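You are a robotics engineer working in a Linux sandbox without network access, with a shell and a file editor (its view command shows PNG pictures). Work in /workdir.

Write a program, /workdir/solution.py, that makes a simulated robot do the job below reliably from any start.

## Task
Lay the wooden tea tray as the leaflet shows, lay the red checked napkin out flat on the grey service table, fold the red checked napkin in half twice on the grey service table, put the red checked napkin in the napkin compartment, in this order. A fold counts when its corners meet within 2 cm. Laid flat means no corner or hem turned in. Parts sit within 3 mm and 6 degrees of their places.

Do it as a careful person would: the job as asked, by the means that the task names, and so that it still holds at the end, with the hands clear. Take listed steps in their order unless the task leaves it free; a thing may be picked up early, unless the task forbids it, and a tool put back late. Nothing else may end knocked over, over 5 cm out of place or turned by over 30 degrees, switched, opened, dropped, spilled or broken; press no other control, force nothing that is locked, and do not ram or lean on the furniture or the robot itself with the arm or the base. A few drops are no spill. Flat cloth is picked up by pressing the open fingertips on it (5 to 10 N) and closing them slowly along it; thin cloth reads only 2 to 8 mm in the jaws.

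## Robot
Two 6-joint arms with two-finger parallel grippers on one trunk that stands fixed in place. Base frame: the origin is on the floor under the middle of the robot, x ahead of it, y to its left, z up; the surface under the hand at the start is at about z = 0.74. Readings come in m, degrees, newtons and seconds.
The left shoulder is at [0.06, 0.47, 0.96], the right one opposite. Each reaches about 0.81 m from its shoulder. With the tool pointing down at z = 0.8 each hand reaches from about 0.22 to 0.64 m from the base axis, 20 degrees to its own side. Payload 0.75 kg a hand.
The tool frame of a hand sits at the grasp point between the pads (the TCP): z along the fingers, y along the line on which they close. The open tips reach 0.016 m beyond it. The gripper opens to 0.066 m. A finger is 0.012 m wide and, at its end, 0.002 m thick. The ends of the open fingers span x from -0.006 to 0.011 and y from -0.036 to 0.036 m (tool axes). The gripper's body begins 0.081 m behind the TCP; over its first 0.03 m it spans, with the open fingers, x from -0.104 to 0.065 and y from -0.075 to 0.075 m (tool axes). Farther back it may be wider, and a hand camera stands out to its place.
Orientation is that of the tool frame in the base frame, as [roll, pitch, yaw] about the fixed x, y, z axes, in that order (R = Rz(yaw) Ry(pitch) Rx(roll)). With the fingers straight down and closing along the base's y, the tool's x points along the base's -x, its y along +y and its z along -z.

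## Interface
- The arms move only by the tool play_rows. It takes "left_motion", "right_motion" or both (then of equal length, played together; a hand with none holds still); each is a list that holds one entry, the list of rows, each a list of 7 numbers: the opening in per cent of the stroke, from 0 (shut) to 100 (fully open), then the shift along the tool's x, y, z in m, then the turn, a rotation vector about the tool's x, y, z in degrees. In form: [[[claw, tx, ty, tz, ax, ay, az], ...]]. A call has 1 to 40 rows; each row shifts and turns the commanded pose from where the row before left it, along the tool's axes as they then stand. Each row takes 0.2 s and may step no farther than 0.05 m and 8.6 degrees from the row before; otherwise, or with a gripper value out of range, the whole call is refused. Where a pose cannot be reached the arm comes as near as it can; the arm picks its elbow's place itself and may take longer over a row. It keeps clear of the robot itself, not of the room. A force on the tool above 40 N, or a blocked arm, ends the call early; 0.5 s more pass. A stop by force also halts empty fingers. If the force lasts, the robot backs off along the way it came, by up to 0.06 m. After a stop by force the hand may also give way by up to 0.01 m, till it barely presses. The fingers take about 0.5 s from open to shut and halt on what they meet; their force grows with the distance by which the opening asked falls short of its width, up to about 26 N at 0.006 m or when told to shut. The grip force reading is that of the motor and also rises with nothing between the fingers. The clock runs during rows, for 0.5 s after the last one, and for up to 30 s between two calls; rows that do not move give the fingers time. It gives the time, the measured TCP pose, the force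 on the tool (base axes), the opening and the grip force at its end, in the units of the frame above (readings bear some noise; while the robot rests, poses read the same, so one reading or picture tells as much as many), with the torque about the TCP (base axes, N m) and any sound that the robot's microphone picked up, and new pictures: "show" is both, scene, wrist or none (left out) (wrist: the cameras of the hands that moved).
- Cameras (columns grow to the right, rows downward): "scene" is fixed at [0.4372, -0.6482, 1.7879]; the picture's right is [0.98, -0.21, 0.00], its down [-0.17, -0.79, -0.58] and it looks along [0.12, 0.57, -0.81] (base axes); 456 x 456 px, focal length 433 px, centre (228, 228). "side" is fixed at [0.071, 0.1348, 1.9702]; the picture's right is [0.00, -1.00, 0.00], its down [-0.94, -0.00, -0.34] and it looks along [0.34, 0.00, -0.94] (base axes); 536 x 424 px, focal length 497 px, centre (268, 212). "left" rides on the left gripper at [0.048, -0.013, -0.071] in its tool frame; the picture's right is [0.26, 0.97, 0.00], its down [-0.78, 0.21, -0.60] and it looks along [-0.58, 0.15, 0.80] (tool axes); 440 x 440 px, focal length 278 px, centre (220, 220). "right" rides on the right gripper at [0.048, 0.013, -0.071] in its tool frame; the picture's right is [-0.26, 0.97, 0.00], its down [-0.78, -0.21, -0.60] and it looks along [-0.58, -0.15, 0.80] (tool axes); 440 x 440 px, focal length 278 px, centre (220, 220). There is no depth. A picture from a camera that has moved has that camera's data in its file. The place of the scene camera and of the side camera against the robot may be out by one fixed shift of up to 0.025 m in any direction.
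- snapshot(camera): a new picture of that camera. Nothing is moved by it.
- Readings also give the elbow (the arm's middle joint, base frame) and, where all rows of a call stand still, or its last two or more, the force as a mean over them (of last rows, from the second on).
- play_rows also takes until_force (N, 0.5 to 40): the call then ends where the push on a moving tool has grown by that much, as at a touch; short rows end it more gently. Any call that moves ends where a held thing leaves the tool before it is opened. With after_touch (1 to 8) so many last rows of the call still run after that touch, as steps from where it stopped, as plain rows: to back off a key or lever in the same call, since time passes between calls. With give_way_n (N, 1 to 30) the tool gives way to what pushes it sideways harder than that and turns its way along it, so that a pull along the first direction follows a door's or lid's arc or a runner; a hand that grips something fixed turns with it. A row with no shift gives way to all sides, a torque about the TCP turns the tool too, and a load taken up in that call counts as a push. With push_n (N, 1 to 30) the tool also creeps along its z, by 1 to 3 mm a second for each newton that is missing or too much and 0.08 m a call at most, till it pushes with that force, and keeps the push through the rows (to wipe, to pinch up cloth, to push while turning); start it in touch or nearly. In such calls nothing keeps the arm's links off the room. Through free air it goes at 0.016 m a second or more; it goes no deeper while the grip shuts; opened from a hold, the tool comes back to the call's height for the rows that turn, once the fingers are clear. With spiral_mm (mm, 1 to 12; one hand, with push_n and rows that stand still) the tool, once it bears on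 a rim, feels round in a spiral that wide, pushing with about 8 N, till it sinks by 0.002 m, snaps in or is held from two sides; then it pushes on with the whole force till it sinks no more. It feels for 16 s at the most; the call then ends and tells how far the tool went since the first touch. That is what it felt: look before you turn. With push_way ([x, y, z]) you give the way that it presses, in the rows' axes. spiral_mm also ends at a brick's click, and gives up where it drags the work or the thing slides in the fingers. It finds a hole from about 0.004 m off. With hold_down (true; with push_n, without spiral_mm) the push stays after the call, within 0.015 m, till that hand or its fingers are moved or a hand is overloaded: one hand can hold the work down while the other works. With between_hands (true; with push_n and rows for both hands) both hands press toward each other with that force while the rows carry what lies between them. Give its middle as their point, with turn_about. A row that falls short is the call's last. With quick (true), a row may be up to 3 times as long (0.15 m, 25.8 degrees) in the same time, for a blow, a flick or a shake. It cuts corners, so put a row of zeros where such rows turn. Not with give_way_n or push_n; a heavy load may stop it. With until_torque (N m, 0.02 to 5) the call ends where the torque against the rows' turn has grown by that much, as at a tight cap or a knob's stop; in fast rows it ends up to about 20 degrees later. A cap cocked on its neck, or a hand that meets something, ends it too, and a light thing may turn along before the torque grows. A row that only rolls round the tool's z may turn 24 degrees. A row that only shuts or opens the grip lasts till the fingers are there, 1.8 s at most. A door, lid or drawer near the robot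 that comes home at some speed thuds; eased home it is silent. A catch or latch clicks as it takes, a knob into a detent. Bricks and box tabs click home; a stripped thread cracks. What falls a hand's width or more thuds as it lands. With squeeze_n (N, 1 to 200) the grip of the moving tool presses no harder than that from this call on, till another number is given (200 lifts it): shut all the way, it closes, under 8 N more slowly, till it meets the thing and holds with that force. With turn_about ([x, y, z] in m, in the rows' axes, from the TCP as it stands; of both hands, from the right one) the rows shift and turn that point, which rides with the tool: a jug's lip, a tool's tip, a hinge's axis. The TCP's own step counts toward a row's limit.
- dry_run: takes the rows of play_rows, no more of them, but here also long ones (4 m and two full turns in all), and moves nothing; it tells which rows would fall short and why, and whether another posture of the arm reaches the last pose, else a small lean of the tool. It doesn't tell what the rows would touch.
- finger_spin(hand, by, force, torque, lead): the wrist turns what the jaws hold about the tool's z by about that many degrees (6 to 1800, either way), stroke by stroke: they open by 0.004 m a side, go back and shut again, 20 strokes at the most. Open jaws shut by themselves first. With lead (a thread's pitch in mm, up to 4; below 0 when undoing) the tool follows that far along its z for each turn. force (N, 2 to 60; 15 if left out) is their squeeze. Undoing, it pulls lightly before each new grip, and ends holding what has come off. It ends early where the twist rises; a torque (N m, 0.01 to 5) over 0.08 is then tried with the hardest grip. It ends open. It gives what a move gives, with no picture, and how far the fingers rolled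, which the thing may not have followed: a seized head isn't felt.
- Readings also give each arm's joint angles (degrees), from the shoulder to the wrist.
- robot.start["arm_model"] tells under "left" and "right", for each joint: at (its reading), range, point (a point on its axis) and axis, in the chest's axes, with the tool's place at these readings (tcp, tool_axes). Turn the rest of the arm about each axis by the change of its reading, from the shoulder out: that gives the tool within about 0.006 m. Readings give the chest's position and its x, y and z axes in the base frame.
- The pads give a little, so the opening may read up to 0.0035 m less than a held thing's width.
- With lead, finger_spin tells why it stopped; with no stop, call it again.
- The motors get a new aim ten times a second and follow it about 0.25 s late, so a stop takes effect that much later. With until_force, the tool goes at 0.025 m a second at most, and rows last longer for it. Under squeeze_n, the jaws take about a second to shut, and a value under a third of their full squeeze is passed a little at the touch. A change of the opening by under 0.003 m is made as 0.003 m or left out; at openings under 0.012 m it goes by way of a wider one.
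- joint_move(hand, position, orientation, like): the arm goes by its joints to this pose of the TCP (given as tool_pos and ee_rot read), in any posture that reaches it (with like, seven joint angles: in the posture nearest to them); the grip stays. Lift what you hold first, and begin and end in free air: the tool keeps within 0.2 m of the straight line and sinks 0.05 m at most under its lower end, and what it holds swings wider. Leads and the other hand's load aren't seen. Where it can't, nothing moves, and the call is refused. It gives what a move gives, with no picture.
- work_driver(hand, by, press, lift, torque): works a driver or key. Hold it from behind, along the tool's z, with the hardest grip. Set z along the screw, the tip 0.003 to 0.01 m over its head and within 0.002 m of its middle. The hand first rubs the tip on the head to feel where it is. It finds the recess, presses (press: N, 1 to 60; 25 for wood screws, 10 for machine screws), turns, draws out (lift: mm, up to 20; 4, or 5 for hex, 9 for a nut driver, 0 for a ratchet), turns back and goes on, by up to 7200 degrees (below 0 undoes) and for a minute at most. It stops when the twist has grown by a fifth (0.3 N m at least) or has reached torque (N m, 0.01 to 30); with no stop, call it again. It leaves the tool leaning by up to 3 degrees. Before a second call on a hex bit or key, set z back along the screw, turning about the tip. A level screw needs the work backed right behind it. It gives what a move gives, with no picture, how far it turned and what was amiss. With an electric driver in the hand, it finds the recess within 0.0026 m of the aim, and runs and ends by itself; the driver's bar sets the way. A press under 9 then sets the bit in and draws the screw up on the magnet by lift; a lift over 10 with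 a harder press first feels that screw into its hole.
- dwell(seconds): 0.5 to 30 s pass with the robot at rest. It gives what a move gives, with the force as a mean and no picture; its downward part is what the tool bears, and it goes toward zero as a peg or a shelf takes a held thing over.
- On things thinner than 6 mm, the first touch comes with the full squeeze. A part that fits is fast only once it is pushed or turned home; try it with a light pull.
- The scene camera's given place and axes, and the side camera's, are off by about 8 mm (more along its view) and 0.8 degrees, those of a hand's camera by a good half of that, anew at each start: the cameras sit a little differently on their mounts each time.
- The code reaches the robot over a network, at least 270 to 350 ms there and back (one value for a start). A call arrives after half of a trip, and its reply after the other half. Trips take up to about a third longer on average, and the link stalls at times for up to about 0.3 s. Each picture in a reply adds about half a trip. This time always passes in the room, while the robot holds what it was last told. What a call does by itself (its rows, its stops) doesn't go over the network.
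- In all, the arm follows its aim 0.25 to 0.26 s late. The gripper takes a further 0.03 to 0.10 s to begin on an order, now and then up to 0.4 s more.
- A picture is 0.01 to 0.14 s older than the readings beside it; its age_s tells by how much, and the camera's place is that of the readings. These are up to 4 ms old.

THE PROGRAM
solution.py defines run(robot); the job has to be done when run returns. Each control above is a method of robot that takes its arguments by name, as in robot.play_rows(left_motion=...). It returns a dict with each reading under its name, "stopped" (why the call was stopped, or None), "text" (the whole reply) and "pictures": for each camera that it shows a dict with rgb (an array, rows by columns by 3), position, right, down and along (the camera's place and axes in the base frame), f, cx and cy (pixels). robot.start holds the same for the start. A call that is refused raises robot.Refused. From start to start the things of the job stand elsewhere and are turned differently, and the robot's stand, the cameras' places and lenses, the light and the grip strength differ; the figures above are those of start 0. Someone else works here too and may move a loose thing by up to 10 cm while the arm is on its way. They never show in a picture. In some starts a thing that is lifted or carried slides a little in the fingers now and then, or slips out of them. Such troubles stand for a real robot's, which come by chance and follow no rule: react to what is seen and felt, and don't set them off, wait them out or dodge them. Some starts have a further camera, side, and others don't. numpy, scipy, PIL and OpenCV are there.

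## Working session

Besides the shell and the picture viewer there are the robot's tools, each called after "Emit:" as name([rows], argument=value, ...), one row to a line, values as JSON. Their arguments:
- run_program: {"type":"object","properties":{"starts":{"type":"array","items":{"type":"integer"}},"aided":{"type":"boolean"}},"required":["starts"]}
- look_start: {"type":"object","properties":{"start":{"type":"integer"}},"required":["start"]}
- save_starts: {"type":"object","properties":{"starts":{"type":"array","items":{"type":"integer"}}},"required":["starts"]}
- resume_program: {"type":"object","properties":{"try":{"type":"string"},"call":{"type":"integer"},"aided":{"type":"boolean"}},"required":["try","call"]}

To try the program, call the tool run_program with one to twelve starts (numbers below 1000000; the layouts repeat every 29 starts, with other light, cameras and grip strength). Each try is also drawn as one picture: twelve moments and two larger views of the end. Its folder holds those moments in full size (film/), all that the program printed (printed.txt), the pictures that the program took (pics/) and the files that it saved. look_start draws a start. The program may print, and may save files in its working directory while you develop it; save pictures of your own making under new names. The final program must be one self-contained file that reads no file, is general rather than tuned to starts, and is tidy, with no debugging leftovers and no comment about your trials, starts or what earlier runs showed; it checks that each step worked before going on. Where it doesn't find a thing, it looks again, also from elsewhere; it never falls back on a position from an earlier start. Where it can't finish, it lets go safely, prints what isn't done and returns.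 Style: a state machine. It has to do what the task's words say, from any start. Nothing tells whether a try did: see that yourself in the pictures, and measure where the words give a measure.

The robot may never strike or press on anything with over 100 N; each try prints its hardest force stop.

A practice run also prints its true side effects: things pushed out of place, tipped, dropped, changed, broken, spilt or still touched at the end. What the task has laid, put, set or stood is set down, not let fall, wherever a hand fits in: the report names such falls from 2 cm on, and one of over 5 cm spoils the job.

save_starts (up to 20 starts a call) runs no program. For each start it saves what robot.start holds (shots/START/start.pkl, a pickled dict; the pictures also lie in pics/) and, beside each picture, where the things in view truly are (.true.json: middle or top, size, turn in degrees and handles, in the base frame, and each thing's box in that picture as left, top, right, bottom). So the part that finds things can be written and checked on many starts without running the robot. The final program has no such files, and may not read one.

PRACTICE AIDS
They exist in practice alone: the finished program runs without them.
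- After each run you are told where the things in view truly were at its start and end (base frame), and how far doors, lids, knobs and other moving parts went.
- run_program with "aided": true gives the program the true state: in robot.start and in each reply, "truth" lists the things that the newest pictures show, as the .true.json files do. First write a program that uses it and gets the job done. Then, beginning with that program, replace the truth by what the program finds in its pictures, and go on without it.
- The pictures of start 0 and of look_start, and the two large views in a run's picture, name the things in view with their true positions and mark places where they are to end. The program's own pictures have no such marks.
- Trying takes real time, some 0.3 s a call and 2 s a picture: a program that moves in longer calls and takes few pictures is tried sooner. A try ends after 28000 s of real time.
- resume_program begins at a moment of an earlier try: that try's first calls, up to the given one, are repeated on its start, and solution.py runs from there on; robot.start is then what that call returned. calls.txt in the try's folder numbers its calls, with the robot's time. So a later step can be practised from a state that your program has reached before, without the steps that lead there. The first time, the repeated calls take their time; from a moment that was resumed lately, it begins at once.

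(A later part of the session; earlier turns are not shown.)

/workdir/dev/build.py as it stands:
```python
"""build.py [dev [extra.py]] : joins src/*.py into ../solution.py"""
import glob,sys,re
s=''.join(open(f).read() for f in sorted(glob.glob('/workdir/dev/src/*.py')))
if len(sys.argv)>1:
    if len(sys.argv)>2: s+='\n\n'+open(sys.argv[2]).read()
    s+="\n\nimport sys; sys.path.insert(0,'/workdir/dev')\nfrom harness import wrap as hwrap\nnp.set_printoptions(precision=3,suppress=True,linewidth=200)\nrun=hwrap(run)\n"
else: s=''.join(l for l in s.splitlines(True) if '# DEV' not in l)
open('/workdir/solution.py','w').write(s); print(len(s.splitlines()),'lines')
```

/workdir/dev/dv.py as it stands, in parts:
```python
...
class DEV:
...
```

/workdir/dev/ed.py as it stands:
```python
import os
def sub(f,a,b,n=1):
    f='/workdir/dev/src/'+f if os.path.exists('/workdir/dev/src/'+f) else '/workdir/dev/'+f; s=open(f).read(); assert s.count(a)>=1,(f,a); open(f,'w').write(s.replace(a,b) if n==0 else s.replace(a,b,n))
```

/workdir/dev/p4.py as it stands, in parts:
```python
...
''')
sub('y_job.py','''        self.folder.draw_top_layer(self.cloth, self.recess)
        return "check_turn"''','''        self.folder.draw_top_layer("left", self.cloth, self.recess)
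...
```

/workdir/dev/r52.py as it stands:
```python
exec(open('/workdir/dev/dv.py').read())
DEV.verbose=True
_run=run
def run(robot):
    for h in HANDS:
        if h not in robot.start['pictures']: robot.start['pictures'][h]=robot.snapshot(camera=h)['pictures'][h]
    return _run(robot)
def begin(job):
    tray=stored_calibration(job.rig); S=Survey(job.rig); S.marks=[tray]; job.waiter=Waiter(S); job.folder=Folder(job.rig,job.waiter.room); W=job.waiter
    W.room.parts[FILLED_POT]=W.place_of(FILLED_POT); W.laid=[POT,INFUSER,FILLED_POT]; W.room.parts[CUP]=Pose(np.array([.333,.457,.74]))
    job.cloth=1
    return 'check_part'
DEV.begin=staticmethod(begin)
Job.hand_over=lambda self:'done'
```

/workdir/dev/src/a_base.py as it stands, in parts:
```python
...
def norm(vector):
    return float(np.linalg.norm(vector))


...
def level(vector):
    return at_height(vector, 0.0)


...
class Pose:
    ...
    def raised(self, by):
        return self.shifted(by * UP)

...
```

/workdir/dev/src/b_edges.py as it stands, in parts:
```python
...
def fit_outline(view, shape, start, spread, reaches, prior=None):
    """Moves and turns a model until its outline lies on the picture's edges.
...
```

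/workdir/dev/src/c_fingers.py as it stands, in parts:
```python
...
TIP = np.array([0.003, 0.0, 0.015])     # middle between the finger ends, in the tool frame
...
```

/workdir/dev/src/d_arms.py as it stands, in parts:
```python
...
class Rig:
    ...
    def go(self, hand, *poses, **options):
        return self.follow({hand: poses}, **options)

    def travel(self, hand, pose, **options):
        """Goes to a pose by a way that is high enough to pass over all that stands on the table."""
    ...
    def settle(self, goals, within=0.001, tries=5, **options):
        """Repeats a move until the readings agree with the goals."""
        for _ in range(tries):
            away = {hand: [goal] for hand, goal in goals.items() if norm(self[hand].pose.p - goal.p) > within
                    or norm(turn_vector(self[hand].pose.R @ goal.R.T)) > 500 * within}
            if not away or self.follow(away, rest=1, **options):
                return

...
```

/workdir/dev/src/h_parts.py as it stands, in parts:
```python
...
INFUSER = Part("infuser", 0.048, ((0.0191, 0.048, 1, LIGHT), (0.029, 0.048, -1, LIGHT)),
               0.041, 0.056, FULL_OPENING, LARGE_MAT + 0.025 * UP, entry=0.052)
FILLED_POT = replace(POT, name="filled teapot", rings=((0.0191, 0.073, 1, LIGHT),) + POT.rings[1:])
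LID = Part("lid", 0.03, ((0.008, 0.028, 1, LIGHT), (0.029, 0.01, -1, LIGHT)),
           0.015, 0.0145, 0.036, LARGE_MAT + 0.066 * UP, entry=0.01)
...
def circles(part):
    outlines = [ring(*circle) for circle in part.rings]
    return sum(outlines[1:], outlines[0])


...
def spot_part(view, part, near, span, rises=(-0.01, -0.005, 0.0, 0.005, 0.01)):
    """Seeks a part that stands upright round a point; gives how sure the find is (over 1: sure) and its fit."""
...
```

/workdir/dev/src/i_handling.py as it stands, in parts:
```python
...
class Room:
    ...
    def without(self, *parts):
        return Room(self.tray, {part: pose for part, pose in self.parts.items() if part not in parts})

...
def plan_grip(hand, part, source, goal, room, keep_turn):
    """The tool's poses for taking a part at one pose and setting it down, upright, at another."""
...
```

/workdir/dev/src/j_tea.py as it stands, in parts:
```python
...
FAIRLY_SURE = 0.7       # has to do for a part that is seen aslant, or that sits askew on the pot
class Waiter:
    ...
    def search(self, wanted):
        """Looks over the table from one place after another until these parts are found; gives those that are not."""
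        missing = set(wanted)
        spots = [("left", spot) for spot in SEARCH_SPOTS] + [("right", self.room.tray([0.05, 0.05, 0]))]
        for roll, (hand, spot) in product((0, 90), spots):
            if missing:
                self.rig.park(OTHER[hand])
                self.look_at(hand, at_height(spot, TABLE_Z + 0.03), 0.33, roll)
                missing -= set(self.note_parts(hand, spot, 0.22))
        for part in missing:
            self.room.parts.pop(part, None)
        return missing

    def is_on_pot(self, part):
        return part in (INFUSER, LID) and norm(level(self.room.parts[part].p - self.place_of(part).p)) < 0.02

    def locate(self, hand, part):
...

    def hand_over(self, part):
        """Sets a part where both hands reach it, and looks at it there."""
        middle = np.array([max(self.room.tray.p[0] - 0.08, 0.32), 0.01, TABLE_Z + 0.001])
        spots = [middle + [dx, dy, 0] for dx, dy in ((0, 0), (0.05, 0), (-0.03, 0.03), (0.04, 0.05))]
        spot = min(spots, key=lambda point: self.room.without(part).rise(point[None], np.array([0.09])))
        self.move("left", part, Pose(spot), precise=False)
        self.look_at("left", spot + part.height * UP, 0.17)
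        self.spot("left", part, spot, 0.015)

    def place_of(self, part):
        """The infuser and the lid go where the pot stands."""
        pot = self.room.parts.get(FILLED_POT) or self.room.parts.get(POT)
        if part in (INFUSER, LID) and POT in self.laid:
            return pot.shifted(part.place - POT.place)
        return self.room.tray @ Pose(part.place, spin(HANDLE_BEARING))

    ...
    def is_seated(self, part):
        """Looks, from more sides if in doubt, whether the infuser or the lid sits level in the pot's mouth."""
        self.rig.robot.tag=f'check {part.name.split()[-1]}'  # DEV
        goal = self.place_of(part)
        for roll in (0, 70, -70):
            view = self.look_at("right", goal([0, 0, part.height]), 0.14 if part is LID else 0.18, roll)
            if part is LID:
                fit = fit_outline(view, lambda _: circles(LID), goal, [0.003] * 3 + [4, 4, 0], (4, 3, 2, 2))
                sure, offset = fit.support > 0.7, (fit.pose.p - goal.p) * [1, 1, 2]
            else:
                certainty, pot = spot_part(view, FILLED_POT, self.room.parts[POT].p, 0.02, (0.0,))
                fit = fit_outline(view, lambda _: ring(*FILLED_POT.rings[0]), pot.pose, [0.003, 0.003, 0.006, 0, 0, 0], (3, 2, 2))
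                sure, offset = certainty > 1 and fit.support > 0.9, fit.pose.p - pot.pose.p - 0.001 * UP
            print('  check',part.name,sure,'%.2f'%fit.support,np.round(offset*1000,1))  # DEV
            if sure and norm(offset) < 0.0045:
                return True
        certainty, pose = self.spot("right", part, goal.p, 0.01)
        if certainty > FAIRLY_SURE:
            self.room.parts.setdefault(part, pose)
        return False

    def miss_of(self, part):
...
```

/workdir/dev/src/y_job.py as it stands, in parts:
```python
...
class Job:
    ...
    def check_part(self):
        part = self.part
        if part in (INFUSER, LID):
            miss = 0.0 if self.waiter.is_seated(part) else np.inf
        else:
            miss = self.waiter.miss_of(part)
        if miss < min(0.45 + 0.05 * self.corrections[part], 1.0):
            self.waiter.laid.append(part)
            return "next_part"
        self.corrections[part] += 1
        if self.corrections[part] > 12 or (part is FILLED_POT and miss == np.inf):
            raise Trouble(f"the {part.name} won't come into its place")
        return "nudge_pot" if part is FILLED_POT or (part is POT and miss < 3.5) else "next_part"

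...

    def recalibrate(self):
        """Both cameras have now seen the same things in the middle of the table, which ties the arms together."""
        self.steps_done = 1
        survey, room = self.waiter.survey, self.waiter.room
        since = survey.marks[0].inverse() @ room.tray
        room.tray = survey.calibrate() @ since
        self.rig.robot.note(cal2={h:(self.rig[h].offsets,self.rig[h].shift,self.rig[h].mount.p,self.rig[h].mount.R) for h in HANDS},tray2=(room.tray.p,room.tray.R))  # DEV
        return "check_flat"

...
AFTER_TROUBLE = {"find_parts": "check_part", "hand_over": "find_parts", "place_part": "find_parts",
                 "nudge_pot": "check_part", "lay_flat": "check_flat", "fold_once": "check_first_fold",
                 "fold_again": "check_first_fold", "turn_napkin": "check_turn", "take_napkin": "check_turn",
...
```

```bash
cd /workdir/dev; python3 - <<'E'
from ed import sub
sub('j_tea.py','''        return part in (INFUSER, LID) and norm(level(self.room.parts[part].p - self.place_of(part).p)) < 0.02
''','''        return (part in (INFUSER, LID) and part in self.room.parts
                and norm(level(self.room.parts[part].p - self.place_of(part).p)) < 0.012)
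''')
sub('j_tea.py','''        if certainty > FAIRLY_SURE:
            self.room.parts.setdefault(part, pose)
        return False
''','''        self.room.parts.pop(part, None)
        if certainty > FAIRLY_SURE:
            self.room.parts[part] = pose
        return False
''')
sub('j_tea.py','''                fit = fit_outline(view, lambda _: circles(LID), goal, [0.003] * 3 + [4, 4, 0], (4, 3, 2, 2))
''','''                starts = (goal, spot_part(view, LID, goal.p, 0.006, (0.0,))[1].pose)
                fit = max((fit_outline(view, lambda _: circles(LID), start, [0.003] * 3 + [4, 4, 0], (4, 3, 2, 2))
                           for start in starts), key=lambda tried: tried.support)
''')
sub('j_tea.py','''    def hand_over(self, part):
''','''    def tamp_lid(self):
        """Presses lightly on the lid, either side of its knob, so that it slips off the collar into its seat."""
        goal = self.place_of(LID)
        pose = plan_grip("right", LID, goal, goal, self.room.without(LID, FILLED_POT), False)[1]
        self.rig.travel("right", pose.raised(0.035), opening=LID.opening, rest=1)
        self.rig.settle({"right": pose.raised(0.026)}, 0.0015, 2)
        self.rig.go("right", pose.raised(-0.002), step=0.008, rest=1)
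        print('   tamp',np.round((self.rig['right'].pose(TIP)-pose(TIP))*1000,1),self.rig['right'].force)  # DEV
        self.rig.go("right", pose.raised(0.035), step=0.012)

    def hand_over(self, part):
''')
sub('y_job.py','''        return "nudge_pot" if part is FILLED_POT''','''        if part is LID and self.waiter.is_on_pot(LID) and self.corrections[LID] % 3:
            return "tamp_lid"
        return "nudge_pot" if part is FILLED_POT''')
sub('y_job.py','''    def recalibrate(self):
''','''    def tamp_lid(self):
        self.waiter.tamp_lid()
        return "check_part"

    def recalibrate(self):
''')
sub('y_job.py','''"nudge_pot": "check_part", ''','''"nudge_pot": "check_part", "tamp_lid": "check_part",
                 ''')
E
python3 build.py dev r52.py; cat > t_lid.py <<'E'
from common import *
from lib import *
import sys
E
```

```text
2128 lines
```

Emit:
resume_program(try="051_start233", call=184, aided=true)

```text
start 233: the program ran to its end; ended at 414 s after 10 calls; force stops 0; side effects: none; picture: runs/053_start233/film.png
truly, at the start (base frame, m): small steel teapot middle [0.582, 0.383, 0.78], turned -118.0 degrees; tea infuser middle [0.389, 0.274, 0.764], turned -2.0 degrees; teapot lid middle [0.504, 0.215, 0.755], turned 153.0 degrees; clay cup middle [0.333, 0.457, 0.771], turned 33.0 degrees; red checked napkin middle [0.413, 0.005, 0.74], its own corners [[0.242, 0.167, 0.741], [0.253, -0.156, 0.741], [0.576, -0.151, 0.741], [0.565, 0.172, 0.741]], 100% lying open; grey service table top [0.57, 0.04, 0.74], turned -90.0 degrees; napkin compartment top [0.369, -0.305, 0.746], turned -90.0 degrees; wooden tea tray middle [0.438, -0.305, 0.753], turned -90.0 degrees; tea tray leaflet middle [0.753, -0.142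, 0.873], turned -94.0 degrees
truly, at the end (base frame, m): small steel teapot middle [0.54, -0.343, 0.788], turned -89.0 degrees; tea infuser middle [0.542, -0.341, 0.797], turned -84.0 degrees; teapot lid middle [0.541, -0.341, 0.829], turned 83.0 degrees; clay cup middle [0.333, 0.457, 0.771], turned 33.0 degrees; red checked napkin middle [0.413, 0.005, 0.74], its own corners [[0.242, 0.167, 0.741], [0.253, -0.156, 0.741], [0.576, -0.151, 0.741], [0.565, 0.172, 0.741]], 100% lying open; grey service table top [0.57, 0.04, 0.74], turned -90.0 degrees; napkin compartment top [0.369, -0.305, 0.746], turned -90.0 degrees; wooden tea tray middle [0.438, -0.305, 0.753], turned -90.0 degrees; tea tray leaflet middle [0.753, -0.142, 0.873], turned -94.0 degrees
Not done: lay the tea tray; lay the napkin out flat; fold the napkin twice; put the napkin in its compartment | real 19
```

```bash
cd /workdir/dev; cut -c1-170 ../runs/053_start233/out.txt | head -40
```

```text
STATE check_part t 393 n 2
  check lid False 0.50 [-1.1  0.9  4.3]
  check lid True 0.92 [-1.7  1.  10.4]
  check lid False 0.60 [  2.   -1.4 -10.7]
STATE tamp_lid t 404 n 5
   tamp [ 0.6  1.  -0.9] [0.9 0.7 2.6]
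STATE check_part t 412 n 9
  check lid True 0.97 [0.6 0.  1.8]
STATE next_part t 413 n 10
STATE hand_over t 413 n 10
Not done: lay the tea tray; lay the napkin out flat; fold the napkin twice; put the napkin in its compartment
```

```bash
cd /workdir/dev; wc -l src/*; awk 'length>125 {print FILENAME": "FNR": "length}' src/*.py; cat build.py
```

```text
   100 src/a_base.py
   145 src/b_edges.py
    46 src/c_fingers.py
   202 src/d_arms.py
   113 src/e_tray.py
   153 src/f_napkin.py
    16 src/g_folding.py
   137 src/h_parts.py
   134 src/i_handling.py
   285 src/j_tea.py
   181 src/k_cloth.py
   334 src/l_folder.py
   260 src/y_job.py
  2106 total
src/e_tray.py: 99: 126
src/j_tea.py: 135: 188
src/j_tea.py: 258: 130
src/j_tea.py: 281: 159
src/l_folder.py: 39: 143
src/l_folder.py: 101: 129
src/l_folder.py: 105: 129
src/l_folder.py: 199: 134
src/l_folder.py: 211: 133
src/l_folder.py: 216: 168
src/l_folder.py: 249: 126
src/l_folder.py: 285: 146
src/l_folder.py: 305: 201
src/l_folder.py: 329: 163
src/l_folder.py: 333: 127
src/y_job.py: 61: 193
src/y_job.py: 133: 171
src/y_job.py: 204: 239
"""build.py [dev [extra.py]] : joins src/*.py into ../solution.py"""
import glob,sys,re
s=''.join(open(f).read() for f in sorted(glob.glob('/workdir/dev/src/*.py')))
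if len(sys.argv)>1:
    if len(sys.argv)>2: s+='\n\n'+open(sys.argv[2]).read()
    s+="\n\nimport sys; sys.path.insert(0,'/workdir/dev')\nfrom harness import wrap as hwrap\nnp.set_printoptions(precision=3,suppress=True,linewidth=200)\nrun=hwrap(run)\n"
else: s=''.join(l for l in s.splitlines(True) if '# DEV' not in l)
open('/workdir/solution.py','w').write(s); print(len(s.splitlines()),'lines')
```

```bash
cd /workdir/dev; cat src/y_job.py
```

```text
# ---------------------------------------------------------------- the job as a state machine

HOME = {"left": Pose(np.array([0.33, 0.40, 1.08]), turn([0, 15, 0]) @ DOWN),
        "right": Pose(np.array([0.30, -0.33, 1.05]), turn([0, 12, 0]) @ DOWN)}
TRAY_VIEWS = {"right": [(0.28, 0, 60), (0.22, 20, 20), (0.22, 0, -25), (0.28, 0, -70)],
              "left": [(0.36, 35, -60), (0.42, 20, 0), (0.34, 35, 60), (0.30, 40, 125)]}
TRAY_SEARCH = ((0.45, -0.25), (0.45, -0.45), (0.45, -0.05))


def survey_tray(rig):
    """Finds the tray, and with it the true places of the hand cameras and the arms' joint offsets."""
    survey, mounts = Survey(rig), {hand: [] for hand in HANDS}

    def sight(hand, near, span):
        arm = rig[hand]
        mounts[hand].append(locate_camera(rig.views[hand].picture, arm.given_mount, FULL_OPENING))
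        arm.mount = max(mounts[hand], key=lambda found: found[1])[0]
        view = arm.view(rig.views[hand].picture)
        fit = fit_tray(view, spot_tray(view, near, span))
        if fit.support > 0.8 and fit.seen > 0.3:
            survey.note(hand, view, fit, 0 if survey.marks else survey.new_mark(fit.pose))
            survey.calibrate()

    rig.follow({hand: [HOME[hand]] for hand in HANDS}, opening=FULL_OPENING, step=0.04, rest=1, show=True)
    sight("right", at_height(TRAY_SEARCH[0], TABLE_Z), 0.25)
    for spot in TRAY_SEARCH:
        if not survey.marks:
            rig.travel("right", viewpoint(rig["right"], at_height(spot, TABLE_Z), 0.34), rest=1, show=True)
            sight("right", at_height(spot, TABLE_Z), 0.25)
    if not survey.marks:
        raise Trouble("the tray is not in sight")
    for hand, views in TRAY_VIEWS.items():
        for distance, lean, roll in views:
            pose = viewpoint(rig[hand], survey.marks[0]([0.05, 0, 0.01]), distance, lean, roll)
            if pose:
                rig.travel(hand, pose, rest=1, show=True)
                sight(hand, survey.marks[0].p, 0.08)
        rig.go(hand, rig[hand].pose.raised(0.04), PARKED[hand], step=0.04)
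    if min(sum(seen[0] == hand for seen in survey.sightings) for hand in HANDS) < 2:
        raise Trouble("too few clear pictures of the tray")
    return survey


class Job:
    """Each state is a method that does one step, checks it, and names the state that follows."""

    def __init__(self, robot):
        self.rig = Rig(robot)
        self.waiter = self.folder = self.cloth = self.recess = None
        self.corrections, self.steps_done, self.turn_due = Counter(), 0, 0.0

    @property
    def part(self):
        return next((part for part in (POT, INFUSER, FILLED_POT, LID, CUP) if part not in self.waiter.laid), None)

    def find_tray(self):
        self.waiter = Waiter(survey_tray(self.rig))
        self.folder = Folder(self.rig, self.waiter.room)
        self.rig.robot.note(cal={h:(self.rig[h].offsets,self.rig[h].shift,self.rig[h].mount.p,self.rig[h].mount.R) for h in HANDS},tray=(self.waiter.room.tray.p,self.waiter.room.tray.R))  # DEV
        return "find_parts"

    def find_parts(self):
        self.rig.robot.tag='survey parts'  # DEV
        missing = self.waiter.search(part for part in PARTS if part not in self.waiter.laid)
        if self.cloth is None:
            return "free_parts"
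        if self.part in missing:
            raise Trouble(f"the {self.part.name} is not in sight")
        return "next_part"

    def free_parts(self):
        """A napkin that lies against one of the tea things, or may be hiding one, is drawn aside first."""
        self.cloth, found = self.folder.survey(), self.waiter.room.parts
        print('  gaps',*['%.0f'%(1000*self.cloth.gap_to(pose.p)) for pose in self.waiter.room.parts.values()])  # DEV
        in_the_way = len(found) < len(PARTS) or any(self.cloth.gap_to(pose.p) < 0.024 for pose in found.values())
        return "lay_flat" if in_the_way else "next_part"

    def next_part(self):
        if self.part is None:
            return "recalibrate"
        if self.part is FILLED_POT:
            parts = self.waiter.room.parts
            parts[FILLED_POT] = parts.pop(POT, None) or parts[FILLED_POT]
            parts.pop(INFUSER, None)
            return "check_part"
        if self.part not in self.waiter.room.parts:
            return "find_parts"
        near_right = norm(level(self.waiter.room.parts[self.part].p - SHOULDERS["right"])) < 0.64
        return "place_part" if near_right else "hand_over"

    def hand_over(self):
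        self.rig.park("right")
        self.waiter.hand_over(self.part)
        return "place_part"

    def place_part(self):
        self.rig.park("left")
        self.waiter.move("right", self.part, self.waiter.place_of(self.part), precise=True)
        return "check_part"

    def check_part(self):
        part = self.part
        if part in (INFUSER, LID):
            miss = 0.0 if self.waiter.is_seated(part) else np.inf
        else:
            miss = self.waiter.miss_of(part)
        if miss < min(0.45 + 0.05 * self.corrections[part], 1.0):
            self.waiter.laid.append(part)
            return "next_part"
        self.corrections[part] += 1
        if self.corrections[part] > 12 or (part is FILLED_POT and miss == np.inf):
            raise Trouble(f"the {part.name} won't come into its place")
        if part is LID and self.waiter.is_on_pot(LID) and self.corrections[LID] % 3:
            return "tamp_lid"
        return "nudge_pot" if part is FILLED_POT or (part is POT and miss < 3.5) else "next_part"

    def nudge_pot(self):
        self.waiter.nudge_pot(self.part)
        return "check_part"

    def tamp_lid(self):
        self.waiter.tamp_lid()
        return "check_part"

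    def recalibrate(self):
        """Both cameras have now seen the same things in the middle of the table, which ties the arms together."""
        self.steps_done = 1
        survey, room = self.waiter.survey, self.waiter.room
        since = survey.marks[0].inverse() @ room.tray
        room.tray = survey.calibrate() @ since
        self.rig.robot.note(cal2={h:(self.rig[h].offsets,self.rig[h].shift,self.rig[h].mount.p,self.rig[h].mount.R) for h in HANDS},tray2=(room.tray.p,room.tray.R))  # DEV
        return "check_flat"

    def check_flat(self):
        self.cloth = self.folder.survey()
        if not self.folder.lies_flat(self.cloth) and self.corrections["flat"] < 4:
            self.corrections["flat"] += 1
            return "lay_flat"
        del self.corrections["flat"]
        if self.part:
            return "find_parts"
        if self.cloth.area < 0.9 * NAPKIN_SIDE ** 2:
            raise Trouble("the napkin doesn't lie flat")
        self.steps_done = 2
        return "fold_once"

    def lay_flat(self):
        self.folder.square_up(self.cloth)
        return "check_flat"

    def fold_once(self):
        self.folder.fold_once(self.cloth)
        return "check_first_fold"

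    def check_first_fold(self):
        self.cloth = self.folder.survey()
        if self.cloth.area > 0.85 * NAPKIN_SIDE ** 2:
            return "check_flat"
        if not self.cloth.is_folded(1):
            raise Trouble("the napkin doesn't lie folded in half")
        return "fold_again"

    def fold_again(self):
        self.corrections["second fold"] += 1
        self.folder.fold_again(self.cloth, choosy=self.corrections["second fold"] <= 1)
        return "check_second_fold"

    def check_second_fold(self):
        self.cloth = self.folder.inspect("left", self.folder.near)
        if self.cloth.is_folded(1):
            return "check_first_fold"
        if not self.cloth.is_folded(2):
            raise Trouble("the napkin doesn't lie folded twice")
        self.steps_done, self.turn_due = 3, 90 - self.cloth.yaw
        self.rig.park("left")
        self.waiter.follow_tray(self.waiter.look_at("right", self.waiter.room.tray([0.03, 0, 0.01]), 0.28))
        return "turn_napkin"

    def turn_napkin(self):
        self.corrections["turn"] += 1
        self.folder.wheel(self.cloth, self.turn_due)
        return "check_turn"

    def check_turn(self):
        """The spine is to face the tray; the napkin may have lagged far behind the hand, but can't run far ahead of it."""
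        self.cloth = self.folder.inspect("right", self.folder.near)
        self.turn_due = 15 - wrap(self.cloth.yaw + 15, 90)
        if abs(self.turn_due) > 12 and self.corrections["turn"] < 4:
            return "turn_napkin"
        return "take_napkin"

    def take_napkin(self):
        self.folder.take_spine(self.cloth)
        return "stow_napkin"

    def stow_napkin(self):
        self.folder.draw_in()
        return "check_napkin"

    def check_napkin(self):
        self.cloth = self.folder.inspect("right", self.folder.near, TABLE_Z + TRAY_FLOOR)
        print('  in box',mm((self.cloth.centre-self.waiter.room.tray(COMPARTMENT))[:2]),'tray',mm((self.rig.robot.truth['wooden tea tray']['centre']-self.waiter.room.tray.p)[:2]) if 'wooden tea tray' in self.rig.robot.truth else '')  # DEV
        beyond = np.abs(self.waiter.room.tray.inverse()(self.cloth.rim) - COMPARTMENT)[:, :2] - COMPARTMENT_HALF
        print('  beyond',mm(beyond.max(0)),'folded',self.cloth.is_folded(2))  # DEV
        if beyond.min(0)[1] > 0:
            return "check_turn"
        if beyond.max() > 0.02 or not self.cloth.is_folded(2):
            raise Trouble("the napkin doesn't lie folded in its compartment")
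        self.recess = self.cloth.recess()
        print('  recess',mm(self.recess[:2]))  # DEV
        if norm(self.recess) > 0.01 and self.corrections["corners"] < 3:
            return "even_corners"
        self.steps_done = 4 if norm(self.recess) < 0.02 else 2
        return "finish"

    def even_corners(self):
        self.corrections["corners"] += 1
        self.folder.draw_top_layer(self.cloth, self.recess)
        return "check_napkin"

    def finish(self):
        for hand in HANDS:
            self.rig.park(hand)
        return "done"

    def let_go(self):
        """Opens both hands where they are and lifts them clear."""
        for hand in HANDS:
            arm = self.rig[hand]
            if arm.pose.p[2] < TRAVEL_HEIGHT:
                self.rig.grip([hand], min(max(arm.claw, arm.opening + 0.016), FULL_OPENING), 2)
                self.rig.go(hand, Pose(at_height(arm.pose.p, TRAVEL_HEIGHT), arm.pose.R), step=0.015)


AFTER_TROUBLE = {"find_parts": "check_part", "hand_over": "find_parts", "place_part": "find_parts",
                 "nudge_pot": "check_part", "tamp_lid": "check_part",
                 "lay_flat": "check_flat", "fold_once": "check_first_fold",
                 "fold_again": "check_first_fold", "turn_napkin": "check_turn", "take_napkin": "check_turn",
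                 "stow_napkin": "check_napkin", "even_corners": "check_napkin"}
STEPS = ("lay the tea tray", "lay the napkin out flat", "fold the napkin twice", "put the napkin in its compartment")


def run(robot):
    job, state, troubles = Job(robot), "find_tray", Counter()
    state=DEV.begin(job)  # DEV
    while state != "done":
        state=DEV.enter(job,state)  # DEV
        try:
            state = getattr(job, state)()
        except (Trouble, robot.Refused) as trouble:
            print(f"{state}: {trouble}")
            job.let_go()
            troubles[state] += 1
            if troubles[state] > (2 if state.startswith("check") else 5):
                state = "done" if state == "finish" else "finish"
            else:
                state = AFTER_TROUBLE.get(state, state)
    print("Not done: " + "; ".join(STEPS[job.steps_done:]) if job.steps_done < len(STEPS) else "Done.")
```

```bash
cd /workdir/dev; cat src/l_folder.py
```

```text
# ---------------------------------------------------------------- the napkin

AHEAD, LEFTWARD = np.eye(3)[:2]
CORNER_SIGNS = np.array([[1, 1, 0], [-1, 1, 0], [-1, -1, 0], [1, -1, 0]])
FIRST_LAY = ((0.26, 0.165), (0.21, 0.145), (0.16, 0.128), (0.1, 0.09), (0.04, 0.037), (0.0, 0.012))
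SECOND_LAY = ((0.232, 0.156, 0.5), (0.19, 0.146, 0.63), (0.15, 0.132, 0.75), (0.11, 0.105, 0.88),
              (0.07, 0.07, 1.0), (0.035, 0.038, 0.88), (0.0, 0.012, 0.6))       # way left, height, share of the roll
SECOND_LAY_TILT = {"left": 0.015, "right": -0.01}    # so that the loose corners land before the crease does
SECOND_LAY_ROLL = {"left": -5, "right": -25}
SECOND_LAY_DRIFT = 0.02    # draws the upper layers towards the open side, where the lowest one tends to stick out
PINCH_MARGIN = 0.003       # the fingertips land this far short of the upper layer, so that they bear on the lower one
SHOVEL_TILT = 30
WHEEL_BACK = 20     # turning too far and back again undoes the lag of the lowest layer


class Folder:
    """Lays the napkin out, folds it and stows it.

    Each fold is made by pinching the napkin at both ends of its middle line, lifting it till both halves hang
    side by side, and drawing it down onto the table. The middle line runs along one edge of a pale stripe.
    """

    def __init__(self, rig, room):
        self.rig, self.room = rig, room
        self.near = self.spot

    @property
    def spot(self):
        """Where the napkin is laid out: beside the tray, and short of any tea things that still stand beyond."""
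        wall = self.room.tray.p[1] + TRAY_HALF[1]
        halfway = [(wall + pose.p[1] - 0.035) / 2 for pose in self.room.parts.values() if pose.p[1] > wall + 0.3]
        return np.array([self.room.tray.p[0] - 0.02, max(min([max(wall + 0.19, 0.05)] + halfway), wall + 0.175), TABLE_Z])

    def through(self, *stations, **options):
        """Takes the hands through stations, each a pose by hand."""
        stopped = self.rig.follow({hand: [station[hand] for station in stations] for hand in stations[0]}, **options)
        print('  ! gap',round(1000*min(map(gap_between,stations)))) if len(stations[0])>1 and min(map(gap_between,stations))<.011 else 0  # DEV
        if stopped:
            raise Trouble(f"the hands were stopped: {stopped}")

    def survey(self):
        """Looks at the napkin with both hands' cameras, from more places till all of its rim has been seen."""
        views, cloth = [], None
        for aside in ((0, 0), (0.07, 0), (-0.07, 0.02), (0.05, -0.06), (0, 0.15)):
            over = np.clip(self.near + [*aside, 0], [0.33, -0.05, 0], [0.5, 0.25, 1])
            if min(self.rig[hand].pose.p[2] for hand in HANDS) < TRAVEL_HEIGHT - 0.01:
                self.through({hand: self.rig[hand].pose.raised(max(TRAVEL_HEIGHT - self.rig[hand].pose.p[2], 0))
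                              for hand in HANDS})
            self.through(Span(over, 90, 0.36, (0, 0)).poses(0.25), opening=FULL_OPENING, step=0.04, rest=1, show=True)
            views += self.rig.views.values()
            with suppress(Trouble):
                cloth = Cloth(views, self.near)
                self.near = cloth.centre
                if cloth.hidden.mean() < 0.01:
                    break
        if cloth is None:
            raise Trouble("the napkin is not in sight")
        DEV.seen(self,cloth,len(views))  # DEV
        return cloth

    def inspect(self, hand, point, z=TABLE_Z):
        """Looks at the folded napkin with one hand's camera, the other hand out of the way."""
        self.rig.park(OTHER[hand])
        views, cloth = [], None
        for roll in (0, 60, -60):
            self.rig.travel(hand, best_viewpoint(self.rig[hand], self.room, at_height(point, z), 0.25, roll),
                            opening=FULL_OPENING, rest=1, show=True)
            views.append(self.rig.views[hand])
            with suppress(Trouble):
                cloth = Cloth(views, point, 0.2, z + 0.004)
                point = cloth.centre
                if cloth.hidden.mean() < 0.01:
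                    break
        if cloth is None:
            raise Trouble("the napkin is not in sight")
        self.near = cloth.centre
        DEV.seen(self,cloth,len(views))  # DEV
        return cloth

    def lies_flat(self, cloth):
        """Whether the napkin lies open and smooth on its spot."""
        pose = cloth.pose
        return (cloth.area > 0.96 * NAPKIN_SIDE ** 2 and cloth.sides.min() > NAPKIN_SIDE - 0.009
                and norm(pose.p - self.spot) < 0.02 and abs(bearing(pose.R[:, 0])) < 5)

    def towing(self, hand, cloth):
        """The way along which a finger of this hand takes a corner on its side to where it belongs.

        Cloth follows a pull and buckles under a push, so it is the corner that has to go more outwards.
        """
        start, goal, options = cloth.pose, Pose(self.spot), []
        for index in (0, 1) if hand == "left" else (3, 2):
            signs = CORNER_SIGNS[index]
            corner = signs * NAPKIN_SIDE / 2
            slack = start.inverse()(at_height(cloth.corners[index], TABLE_Z)) - corner
            pull = (goal(corner) - start(corner + slack)) @ start.R @ signs
            options += [(pull - 0.5 * sum(inset), corner - signs * [*inset, 0], slack, signs)
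                        for inset in product(np.arange(0.03, 0.17, 0.02), (0.026, 0.05, 0.075))]
        for (_, place, slack, signs), lean in product(sorted(options, key=lambda option: -option[0]), (0, 10, -10, 20, -20, 30)):
            points = [Pose(start.p + share * (goal.p - start.p), spin(bearing(start.R[:, 0]) * (1 - share)))
                      (place + (1 - share) * slack + 0.001 * share * signs) for share in (0, 0.33, 0.67, 1)]
            path = [standing_on(point, hand_axes(hand, point, lean)) for point in points]
            if at_ease(hand, path[0].raised(0.04), *path) and not any(self.room.rise(*hand_balls(pose, 0.016)) for pose in path):
                print('   drag',hand,mm(place[:2]),lean,'by',mm((points[-1]-points[0])[:2]))  # DEV
                return path
        raise Trouble(f"the {hand} hand can't get at the napkin")

    def square_up(self, cloth):
        """Draws the open napkin to its spot, and smooth, under a fingertip of each hand."""
        paths = {hand: self.towing(hand, cloth) for hand in HANDS}
        self.through(*[{hand: paths[hand][0].raised(height) for hand in HANDS} for height in (0.14, 0.05)],
                     opening=0.016, step=0.04)
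        pressed = press_down(self.rig, {hand: paths[hand][0] for hand in HANDS}, 3)
        sunk = {hand: self.rig[hand].pose.p[2] - paths[hand][0].p[2] - 0.004 for hand in HANDS}
        self.through(*[{hand: paths[hand][k].raised(sunk[hand]) for hand in HANDS} for k in (1, 2, 3)],
                     step=0.008, rest=1, **pressed)
        self.through(*[{hand: paths[hand][-1].raised(height) for hand in HANDS} for height in (0.02, 0.14)], step=0.02)
        self.near = self.spot

    def look_at_ends(self, span, opening, bands, side, hemless=None):
        """Hovers over both ends of a span. Gives for each the point where the middle line meets the edge,
        and the breadth of the lower layer that lies bare there; the line runs on one `side` of its stripe."""
        rig = self.rig
        self.through(span.poses(0.12), span.poses(0.055), opening=opening, rest=1, show=True)
        found, views = {}, dict(rig.views)
        for hand in HANDS:
            end, outward, pictures = span.end(hand), span.outward(hand), [views[hand]]
            for aside in (0.025, -0.025, None):
                try:
                    reach, strip = Cloth(pictures, end, 0.1, hem=0.02 * (hand != hemless)).edge(end, outward, 0.018)
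                    break
                except Trouble:
                    if aside is None:
                        raise
                    rig.go(hand, span.pose(hand, 0.08).shifted(aside * outward), rest=1, show=True)
                    pictures.append(rig.views[hand])
            if abs(reach - 0.01) > 0.035:
                raise Trouble("the napkin is not where it was")
            edge = end + reach * outward
            offset = max((stripe_beside(view, edge, -outward, bands[hand](strip)) for view in pictures),
                         key=lambda stripe: stripe[1])[0]
            found[hand] = edge + offset * np.cross(UP, -outward) + STRIPE_WIDTH / 2 * side, strip
            print('   end',hand,'reach %.1f strip %.1f offset %.1f'%(reach*1000,strip*1000,offset*1000),len(pictures))  # DEV
        return found

    def take_up(self, span, pressed, sound):
        """Lifts the pinches a little, or undoes them if they aren't sound; gives the span that they hold."""
        rig = self.rig
        if min(rig[hand].opening for hand in HANDS) < EMPTY_PINCH or not sound:
            spread(rig, HANDS, pressed)
            raise Trouble("a pinch hasn't taken the napkin as it should")
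        span = span.through(*(toe_of(rig[hand]) for hand in HANDS))
        self.through(span.poses(0.03), opening=0.0, step=0.01, rest=1)
        self.check_hold(HANDS)
        return span

    def check_hold(self, hands):
        if min(self.rig[hand].opening for hand in hands) < THINNEST_HOLD:
            raise Trouble("the napkin has slipped out of the fingers")

    def release(self, poses, way):
        self.rig.grip(poses, 0.022, 1)
        self.through(*[{hand: pose.shifted(ahead * way + up * UP) for hand, pose in poses.items()}
                       for ahead, up in ((0.012, 0.006), (0.03, 0.025), (0.02, 0.13))], step=0.015)

    def fold_once(self, cloth):
        """Lays the near half on the far half, with the crease on the far side."""
        rig, pose, opening = self.rig, cloth.pose, 0.045
        span, near = Span(pose.p, bearing(pose.R[:, 1]), NAPKIN_SIDE - 0.03, (0, 8)), -pose.R[:, 0]
        self.through(span.poses(0.2), opening=opening, step=0.045)
        ends = self.look_at_ends(span, opening, {"left": lambda _: (0.01, 0.018), "right": lambda _: (0.004, 0.016)},
                                 near, hemless="right")
        span = span.through(*(ends[hand][0] - 0.012 * span.outward(hand) for hand in HANDS))
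        pressed = land(rig, {hand: span.upright(hand) for hand in HANDS}, 6, near,
                       lambda hand: (toe_of(rig[hand]) - span.end(hand)) @ near, {"left": 0.0025, "right": 0.0025})
        gather(rig, HANDS, pressed)
        print('   shut w',*[round(rig[h].opening*1e4) for h in HANDS],'drift 0 0')  # DEV
        span = self.take_up(span, pressed, max(rig[hand].opening for hand in HANDS) < WAD)
        end = replace(span, centre=np.array([max(self.spot[0] - 0.008, 0.44), 0.06, 0]), bearing=90, leans=(2, 20))
        stations = [replace(end, centre=end.centre - back * AHEAD).poses(height) for back, height in FIRST_LAY]
        self.through(replace(span, leans=(4, 18)).poses(0.17), step=0.025)
        self.through({hand: pose.raised(0.012) for hand, pose in stations[0].items()}, stations[0], step=0.025, rest=1)
        self.through(*stations[1:], step=0.02, rest=1)
        self.release(stations[-1], AHEAD)
        self.near = at_height(end.centre - 0.075 * AHEAD, TABLE_Z)

    def pinch_across(self, cloth, choosy):
        """Pinches the once folded napkin at the middle of its crease and of its open side."""
        rig, pose, opening = self.rig, cloth.pose, 0.05
        far, left = pose.R[:, 0], pose.R[:, 1]
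        span = Span(pose.p - 0.003 * far, bearing(far), 0.15, (0, 20), (True, False)).leaning()
        self.through({"left": span.pose("left", 0.16).shifted(np.array([0.02, 0.08, 0])),
                      "right": span.pose("right", 0.16).shifted(-0.06 * LEFTWARD)}, opening=opening, step=0.04)
        ends = self.look_at_ends(span, opening, {"left": lambda _: (0.012, 0.026),
                                                 "right": lambda strip: (strip + 0.011, strip + 0.02)}, left)
        (crease, _), (edge, strip) = ends.values()
        span = span.through(crease - 0.017 * far, edge + (np.clip(strip, 0.005, 0.018) - PINCH_MARGIN) * far - 0.001 * left).leaning()
        rig.grip(["left"], 0.044, 1)

        def miss(hand):
            if hand == "right":
                return (toe_of(rig[hand]) - span.end(hand)) @ left
            offset = stripe_beside(rig.look(hand), toe_of(rig[hand]), -far, (0.022, 0.034))[0]
            return offset - STRIPE_WIDTH / 2 + 0.0015

        def even():
            """The left hand has drawn in as much cloth from either side."""
            view, point = rig.look("left"), toe_of(rig["left"])
            stripes = [aside - stripe_beside(view, point + aside * left, -far, (0.012, 0.024), 0.016)[0] for aside in (0.024, -0.03)]
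            print('   stripes',mm(stripes))  # DEV
            return np.allclose(stripes, (0.0183, -0.0258), atol=0.005)

        pressed = land(rig, {hand: span.upright(hand) for hand in HANDS}, 6, left, miss, {"left": 0.0012, "right": 0.003})
        print('   balanced %.1f %.1f'%(1000*miss('left'),1000*miss('right')),'along',*['%.1f'%(1000*(toe_of(rig[h])-span.end(h))@far) for h in HANDS],span.leans)  # DEV
        gather(rig, HANDS, pressed)
        print('   shut w',*[round(rig[h].opening*1e4) for h in HANDS],'drift 0 0')  # DEV
        sound = not choosy or (all(pinch_thickness(rig[hand]) < DOUBLE_WAD[hand] for hand in HANDS) and even())
        print('   thick %.0f force %.0f'%(1e4*pinch_thickness(rig['right']),rig['right'].squeeze))  # DEV
        if sound and rig["right"].opening > EMPTY_PINCH and pinch_thickness(rig["right"]) < TWO_LAYERS:
            span = replace(span, leans=(span.leans[0], span.leans[1] + 4))
            self.bite_again(span, pressed)
        return self.take_up(span, pressed, sound)

    def bite_again(self, span, pressed):
        """The right hand has gathered only the lower layer: it leaves that ridge standing and gathers the upper one."""
        rig, arm = self.rig, self.rig["right"]
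        rig.grip(["right"], 0.014, 2, **pressed)
        rig.go("right", arm.pose.raised(0.025), step=0.01)
        goal = span.upright("right").shifted(-(PINCH_MARGIN + 0.009) * span.outward("right"))
        rig.go("right", goal.raised(0.025), opening=0.048, rest=2)
        DEV.pic(self,'bite','right')  # DEV
        pressed = press_down(rig, {"right": goal}, 5)
        balance(rig, ["right"], pressed)
        gather(rig, ["right"], pressed)
        print('   again w',round(arm.opening*1e4),round(arm.squeeze))  # DEV
        DEV.pic(self,'bitten','right')  # DEV

    def fold_again(self, cloth, choosy):
        """Folds the halves together and lays them down with the spine towards the robot, the crease to the left."""
        span = self.pinch_across(cloth, choosy)
        end = replace(span, centre=np.array([np.clip(self.spot[0] - 0.048, 0.32, 0.335), 0.07, 0]), bearing=90,
                      length=span.length + 0.002)
        swing = level(end.centre + 0.225 * AHEAD + SECOND_LAY_DRIFT * LEFTWARD - span.centre)
        carried = [replace(span, centre=span.centre + share * swing, length=span.length + 0.002 * share,
                           leans=(span.leans[0], span.leans[1] + 3 * (1 - share)),
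                           bearing=span.bearing + share * (90 - span.bearing)) for share in (0, 0.25, 0.5, 0.75)]
        self.through(*[{"left": each.pose("left", 0.18), "right": each.pose("right", 0.165)} for each in carried], step=0.025)
        stations = [{hand: replace(end, centre=end.centre + back * AHEAD + SECOND_LAY_DRIFT * min(back / 0.07, 1) * LEFTWARD)
                     .pose(hand, height + SECOND_LAY_TILT[hand] * min(back / 0.11, 1), SECOND_LAY_ROLL[hand] * roll)
                     for hand in HANDS} for back, height, roll in SECOND_LAY]
        self.through({hand: pose.raised(0.016) for hand, pose in stations[0].items()}, stations[0], step=0.025, rest=2)
        self.through(*stations[1:], step=0.045, rest=1)
        print('   held w',*[round(self.rig[h].opening*1e4) for h in HANDS])  # DEV
        self.release(stations[-1], -AHEAD)
        self.through({hand: stations[-1][hand].shifted(np.array([0.03, side * 0.12, 0.2]))
                      for hand, side in zip(HANDS, (1, -1))}, step=0.045)
        self.near = at_height(end.centre + 0.075 * AHEAD, TABLE_Z)

    def wheel(self, cloth, turning):
        """Turns the folded napkin on the table under two pressed fingers, and brings it in line with its compartment."""
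        rig, start = self.rig, cloth.centre + 0.003 * UP
        end = at_height(self.room.tray(COMPARTMENT + [0, 0.33, 0]), start[2])
        angles = np.r_[np.linspace(0, turning + WHEEL_BACK, 7), turning + WHEEL_BACK / 2, turning]
        for forward in (-90, 180, 0, 90):
            path = [reaching("left", start + min(k / 6, 1) * (end - start), facing(forward + angle, 0))
                    for k, angle in enumerate(angles)]
            if np.ptp([joints_of("left", pose)[5] for pose in path]) < 150 and at_ease("left", *path):
                break
        rig.park("right")
        rig.travel("left", path[0].raised(0.04), opening=0.062, rest=1)
        pressed = press_down(rig, {"left": path[0]}, 7)
        balance(rig, ["left"], pressed)
        sunk = rig["left"].pose.p[2] - path[0].p[2] - 0.004
        self.through(*[{"left": pose.raised(sunk)} for pose in path[1:]], step=0.012, rest=1, **pressed)
        rig.go("left", path[-1].raised(0.02), path[-1].raised(0.15), step=0.02)
        self.near = end

    def draw_top_layer(self, cloth, recess):
        """Slides the top layer's corner out to the others under lightly pressed fingertips."""
        rig, pull = self.rig, unit(recess) * min(norm(recess) - 0.003, 0.015)
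        start = reaching("right", cloth.corners[0] - recess - 0.036 * heading(cloth.yaw + 45) + 0.002 * UP,
                         facing(cloth.yaw, 0))
        print('   pull',mm(pull[:2]),'rise %.0f'%(1000*self.room.rise(*hand_balls(start.shifted(pull),.02),.004)),np.round(start.R[:,2],2))  # DEV
        rig.travel("right", start.raised(0.04), opening=0.02, rest=1)
        pressed = press_down(rig, {"right": start}, 2)
        end = rig["right"].pose.shifted(pull)
        self.through({"right": end.raised(-0.003)}, step=0.004, rest=1, **pressed)
        rig.go("right", end.raised(0.02), end.raised(0.12), step=0.015)

    def take_spine(self, cloth):
        """The left hand holds the napkin down while a finger of the right one pushes its spine up into the jaws."""
        rig, arm, opening = self.rig, self.rig["right"], 0.034
        inward = heading(cloth.yaw + 90)
        reaches = [cloth.edge(cloth.centre + along * heading(cloth.yaw), -inward, 0.012)[0] for along in (-0.045, 0, 0.045)]
        spine, forward = cloth.centre - reaches[1] * inward, cloth.yaw + np.degrees((reaches[0] - reaches[2]) / 0.09)
        inward, axes = heading(forward + 90), turn(SHOVEL_TILT * heading(forward)) @ facing(forward, 0)
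        finger = TIP - [0, opening / 2, 0]
        start = Pose(spine - 0.012 * inward - axes @ finger, axes)
        hold = max((standing_on(spine + 0.125 * inward + 0.004 * UP, facing(*option))
                    for option in product((90, -90), sorted(range(-24, 25, 4), key=abs))),
                   key=lambda pose: (at_ease("left", pose),
                                     min(gap_between({"left": pose, "right": start.shifted(0.03 * inward)}), 0.02)))
        print('   shovel',at_ease('right',start),'gap',round(1000*gap_between({'left':hold,'right':start.shifted(.03*inward)})),'fw %.0f'%forward,np.round(hold.R[:,2],2),np.round(hold.R[:,0],2))  # DEV
        rig.travel("right", start.raised(0.06).shifted(-0.02 * inward), opening=opening)
        rig.travel("left", hold.raised(0.04), opening=0.05, rest=1)
        rig.grip(["left"], 0.05, 1, hold_down=True, **press_down(rig, {"left": hold}, 5))
        rig.settle({"right": start.raised(0.012)}, within=0.002, tries=2)
        rig.go("right", start.raised(-0.003), step=0.005, rest=1)
        pressed = {"push_n": 2, "push_way": (-axes[2]).tolist()}
        rig.grip(["right"], opening, 2, **pressed)
        stroke = arm.pose.R.T @ inward * ((spine - arm.pose(finger)) @ inward + 0.017)
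        rig.play({"right": 6 * [[still(opening)[0], *stroke / 6, 0, 0, 0]] + [still(opening)]}, **pressed)
        print('   in',np.round(1000*(arm.pose(finger)-spine),1))  # DEV
        gather(rig, ["right"], pressed, -axes[:, 1])
        rig.go("left", hold.raised(0.02), hold.raised(0.15).shifted(0.05 * inward), step=0.02)
        point = at_height(arm.pose(TIP) - 0.008 * inward, TABLE_Z + 0.02)
        self.through({"right": reaching("right", point, facing(forward, 0))}, opening=0.0, step=0.008, rest=1)
        print('   spine w',round(arm.opening*1e4))  # DEV
        self.check_hold(["right"])

    def draw_in(self):
        """Draws the napkin by its spine over the tray's rim and lays it in the compartment."""
        tray = self.room.tray
        axes, inward = facing(bearing(tray.R[:, 0]), 0), tray.R[:, 1]
        stations = [{"right": reaching("right", tray(COMPARTMENT + [0.008, across, height - TRAY_FLOOR]), axes)}
                    for across, height in ((0.18, 0.06), (0.08, 0.06), (0.01, 0.036), (-0.058, 0.018))]
        if DEV.trace: [(DEV.say(self,f'stow{k}'),self.through(st,step=.025)) for k,st in enumerate(stations)]; DEV.say(self,'stow4'); stations=stations[-1:]  # DEV
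        self.through(*stations, step=0.025, rest=1)
        self.check_hold(["right"])
        self.rig.grip(["right"], 0.022, 2)
        self.through(*[{"right": stations[-1]["right"].shifted(up * UP - 0.018 * inward)} for up in (0.022, 0.12)], step=0.012)
        self.near = tray(COMPARTMENT)
```

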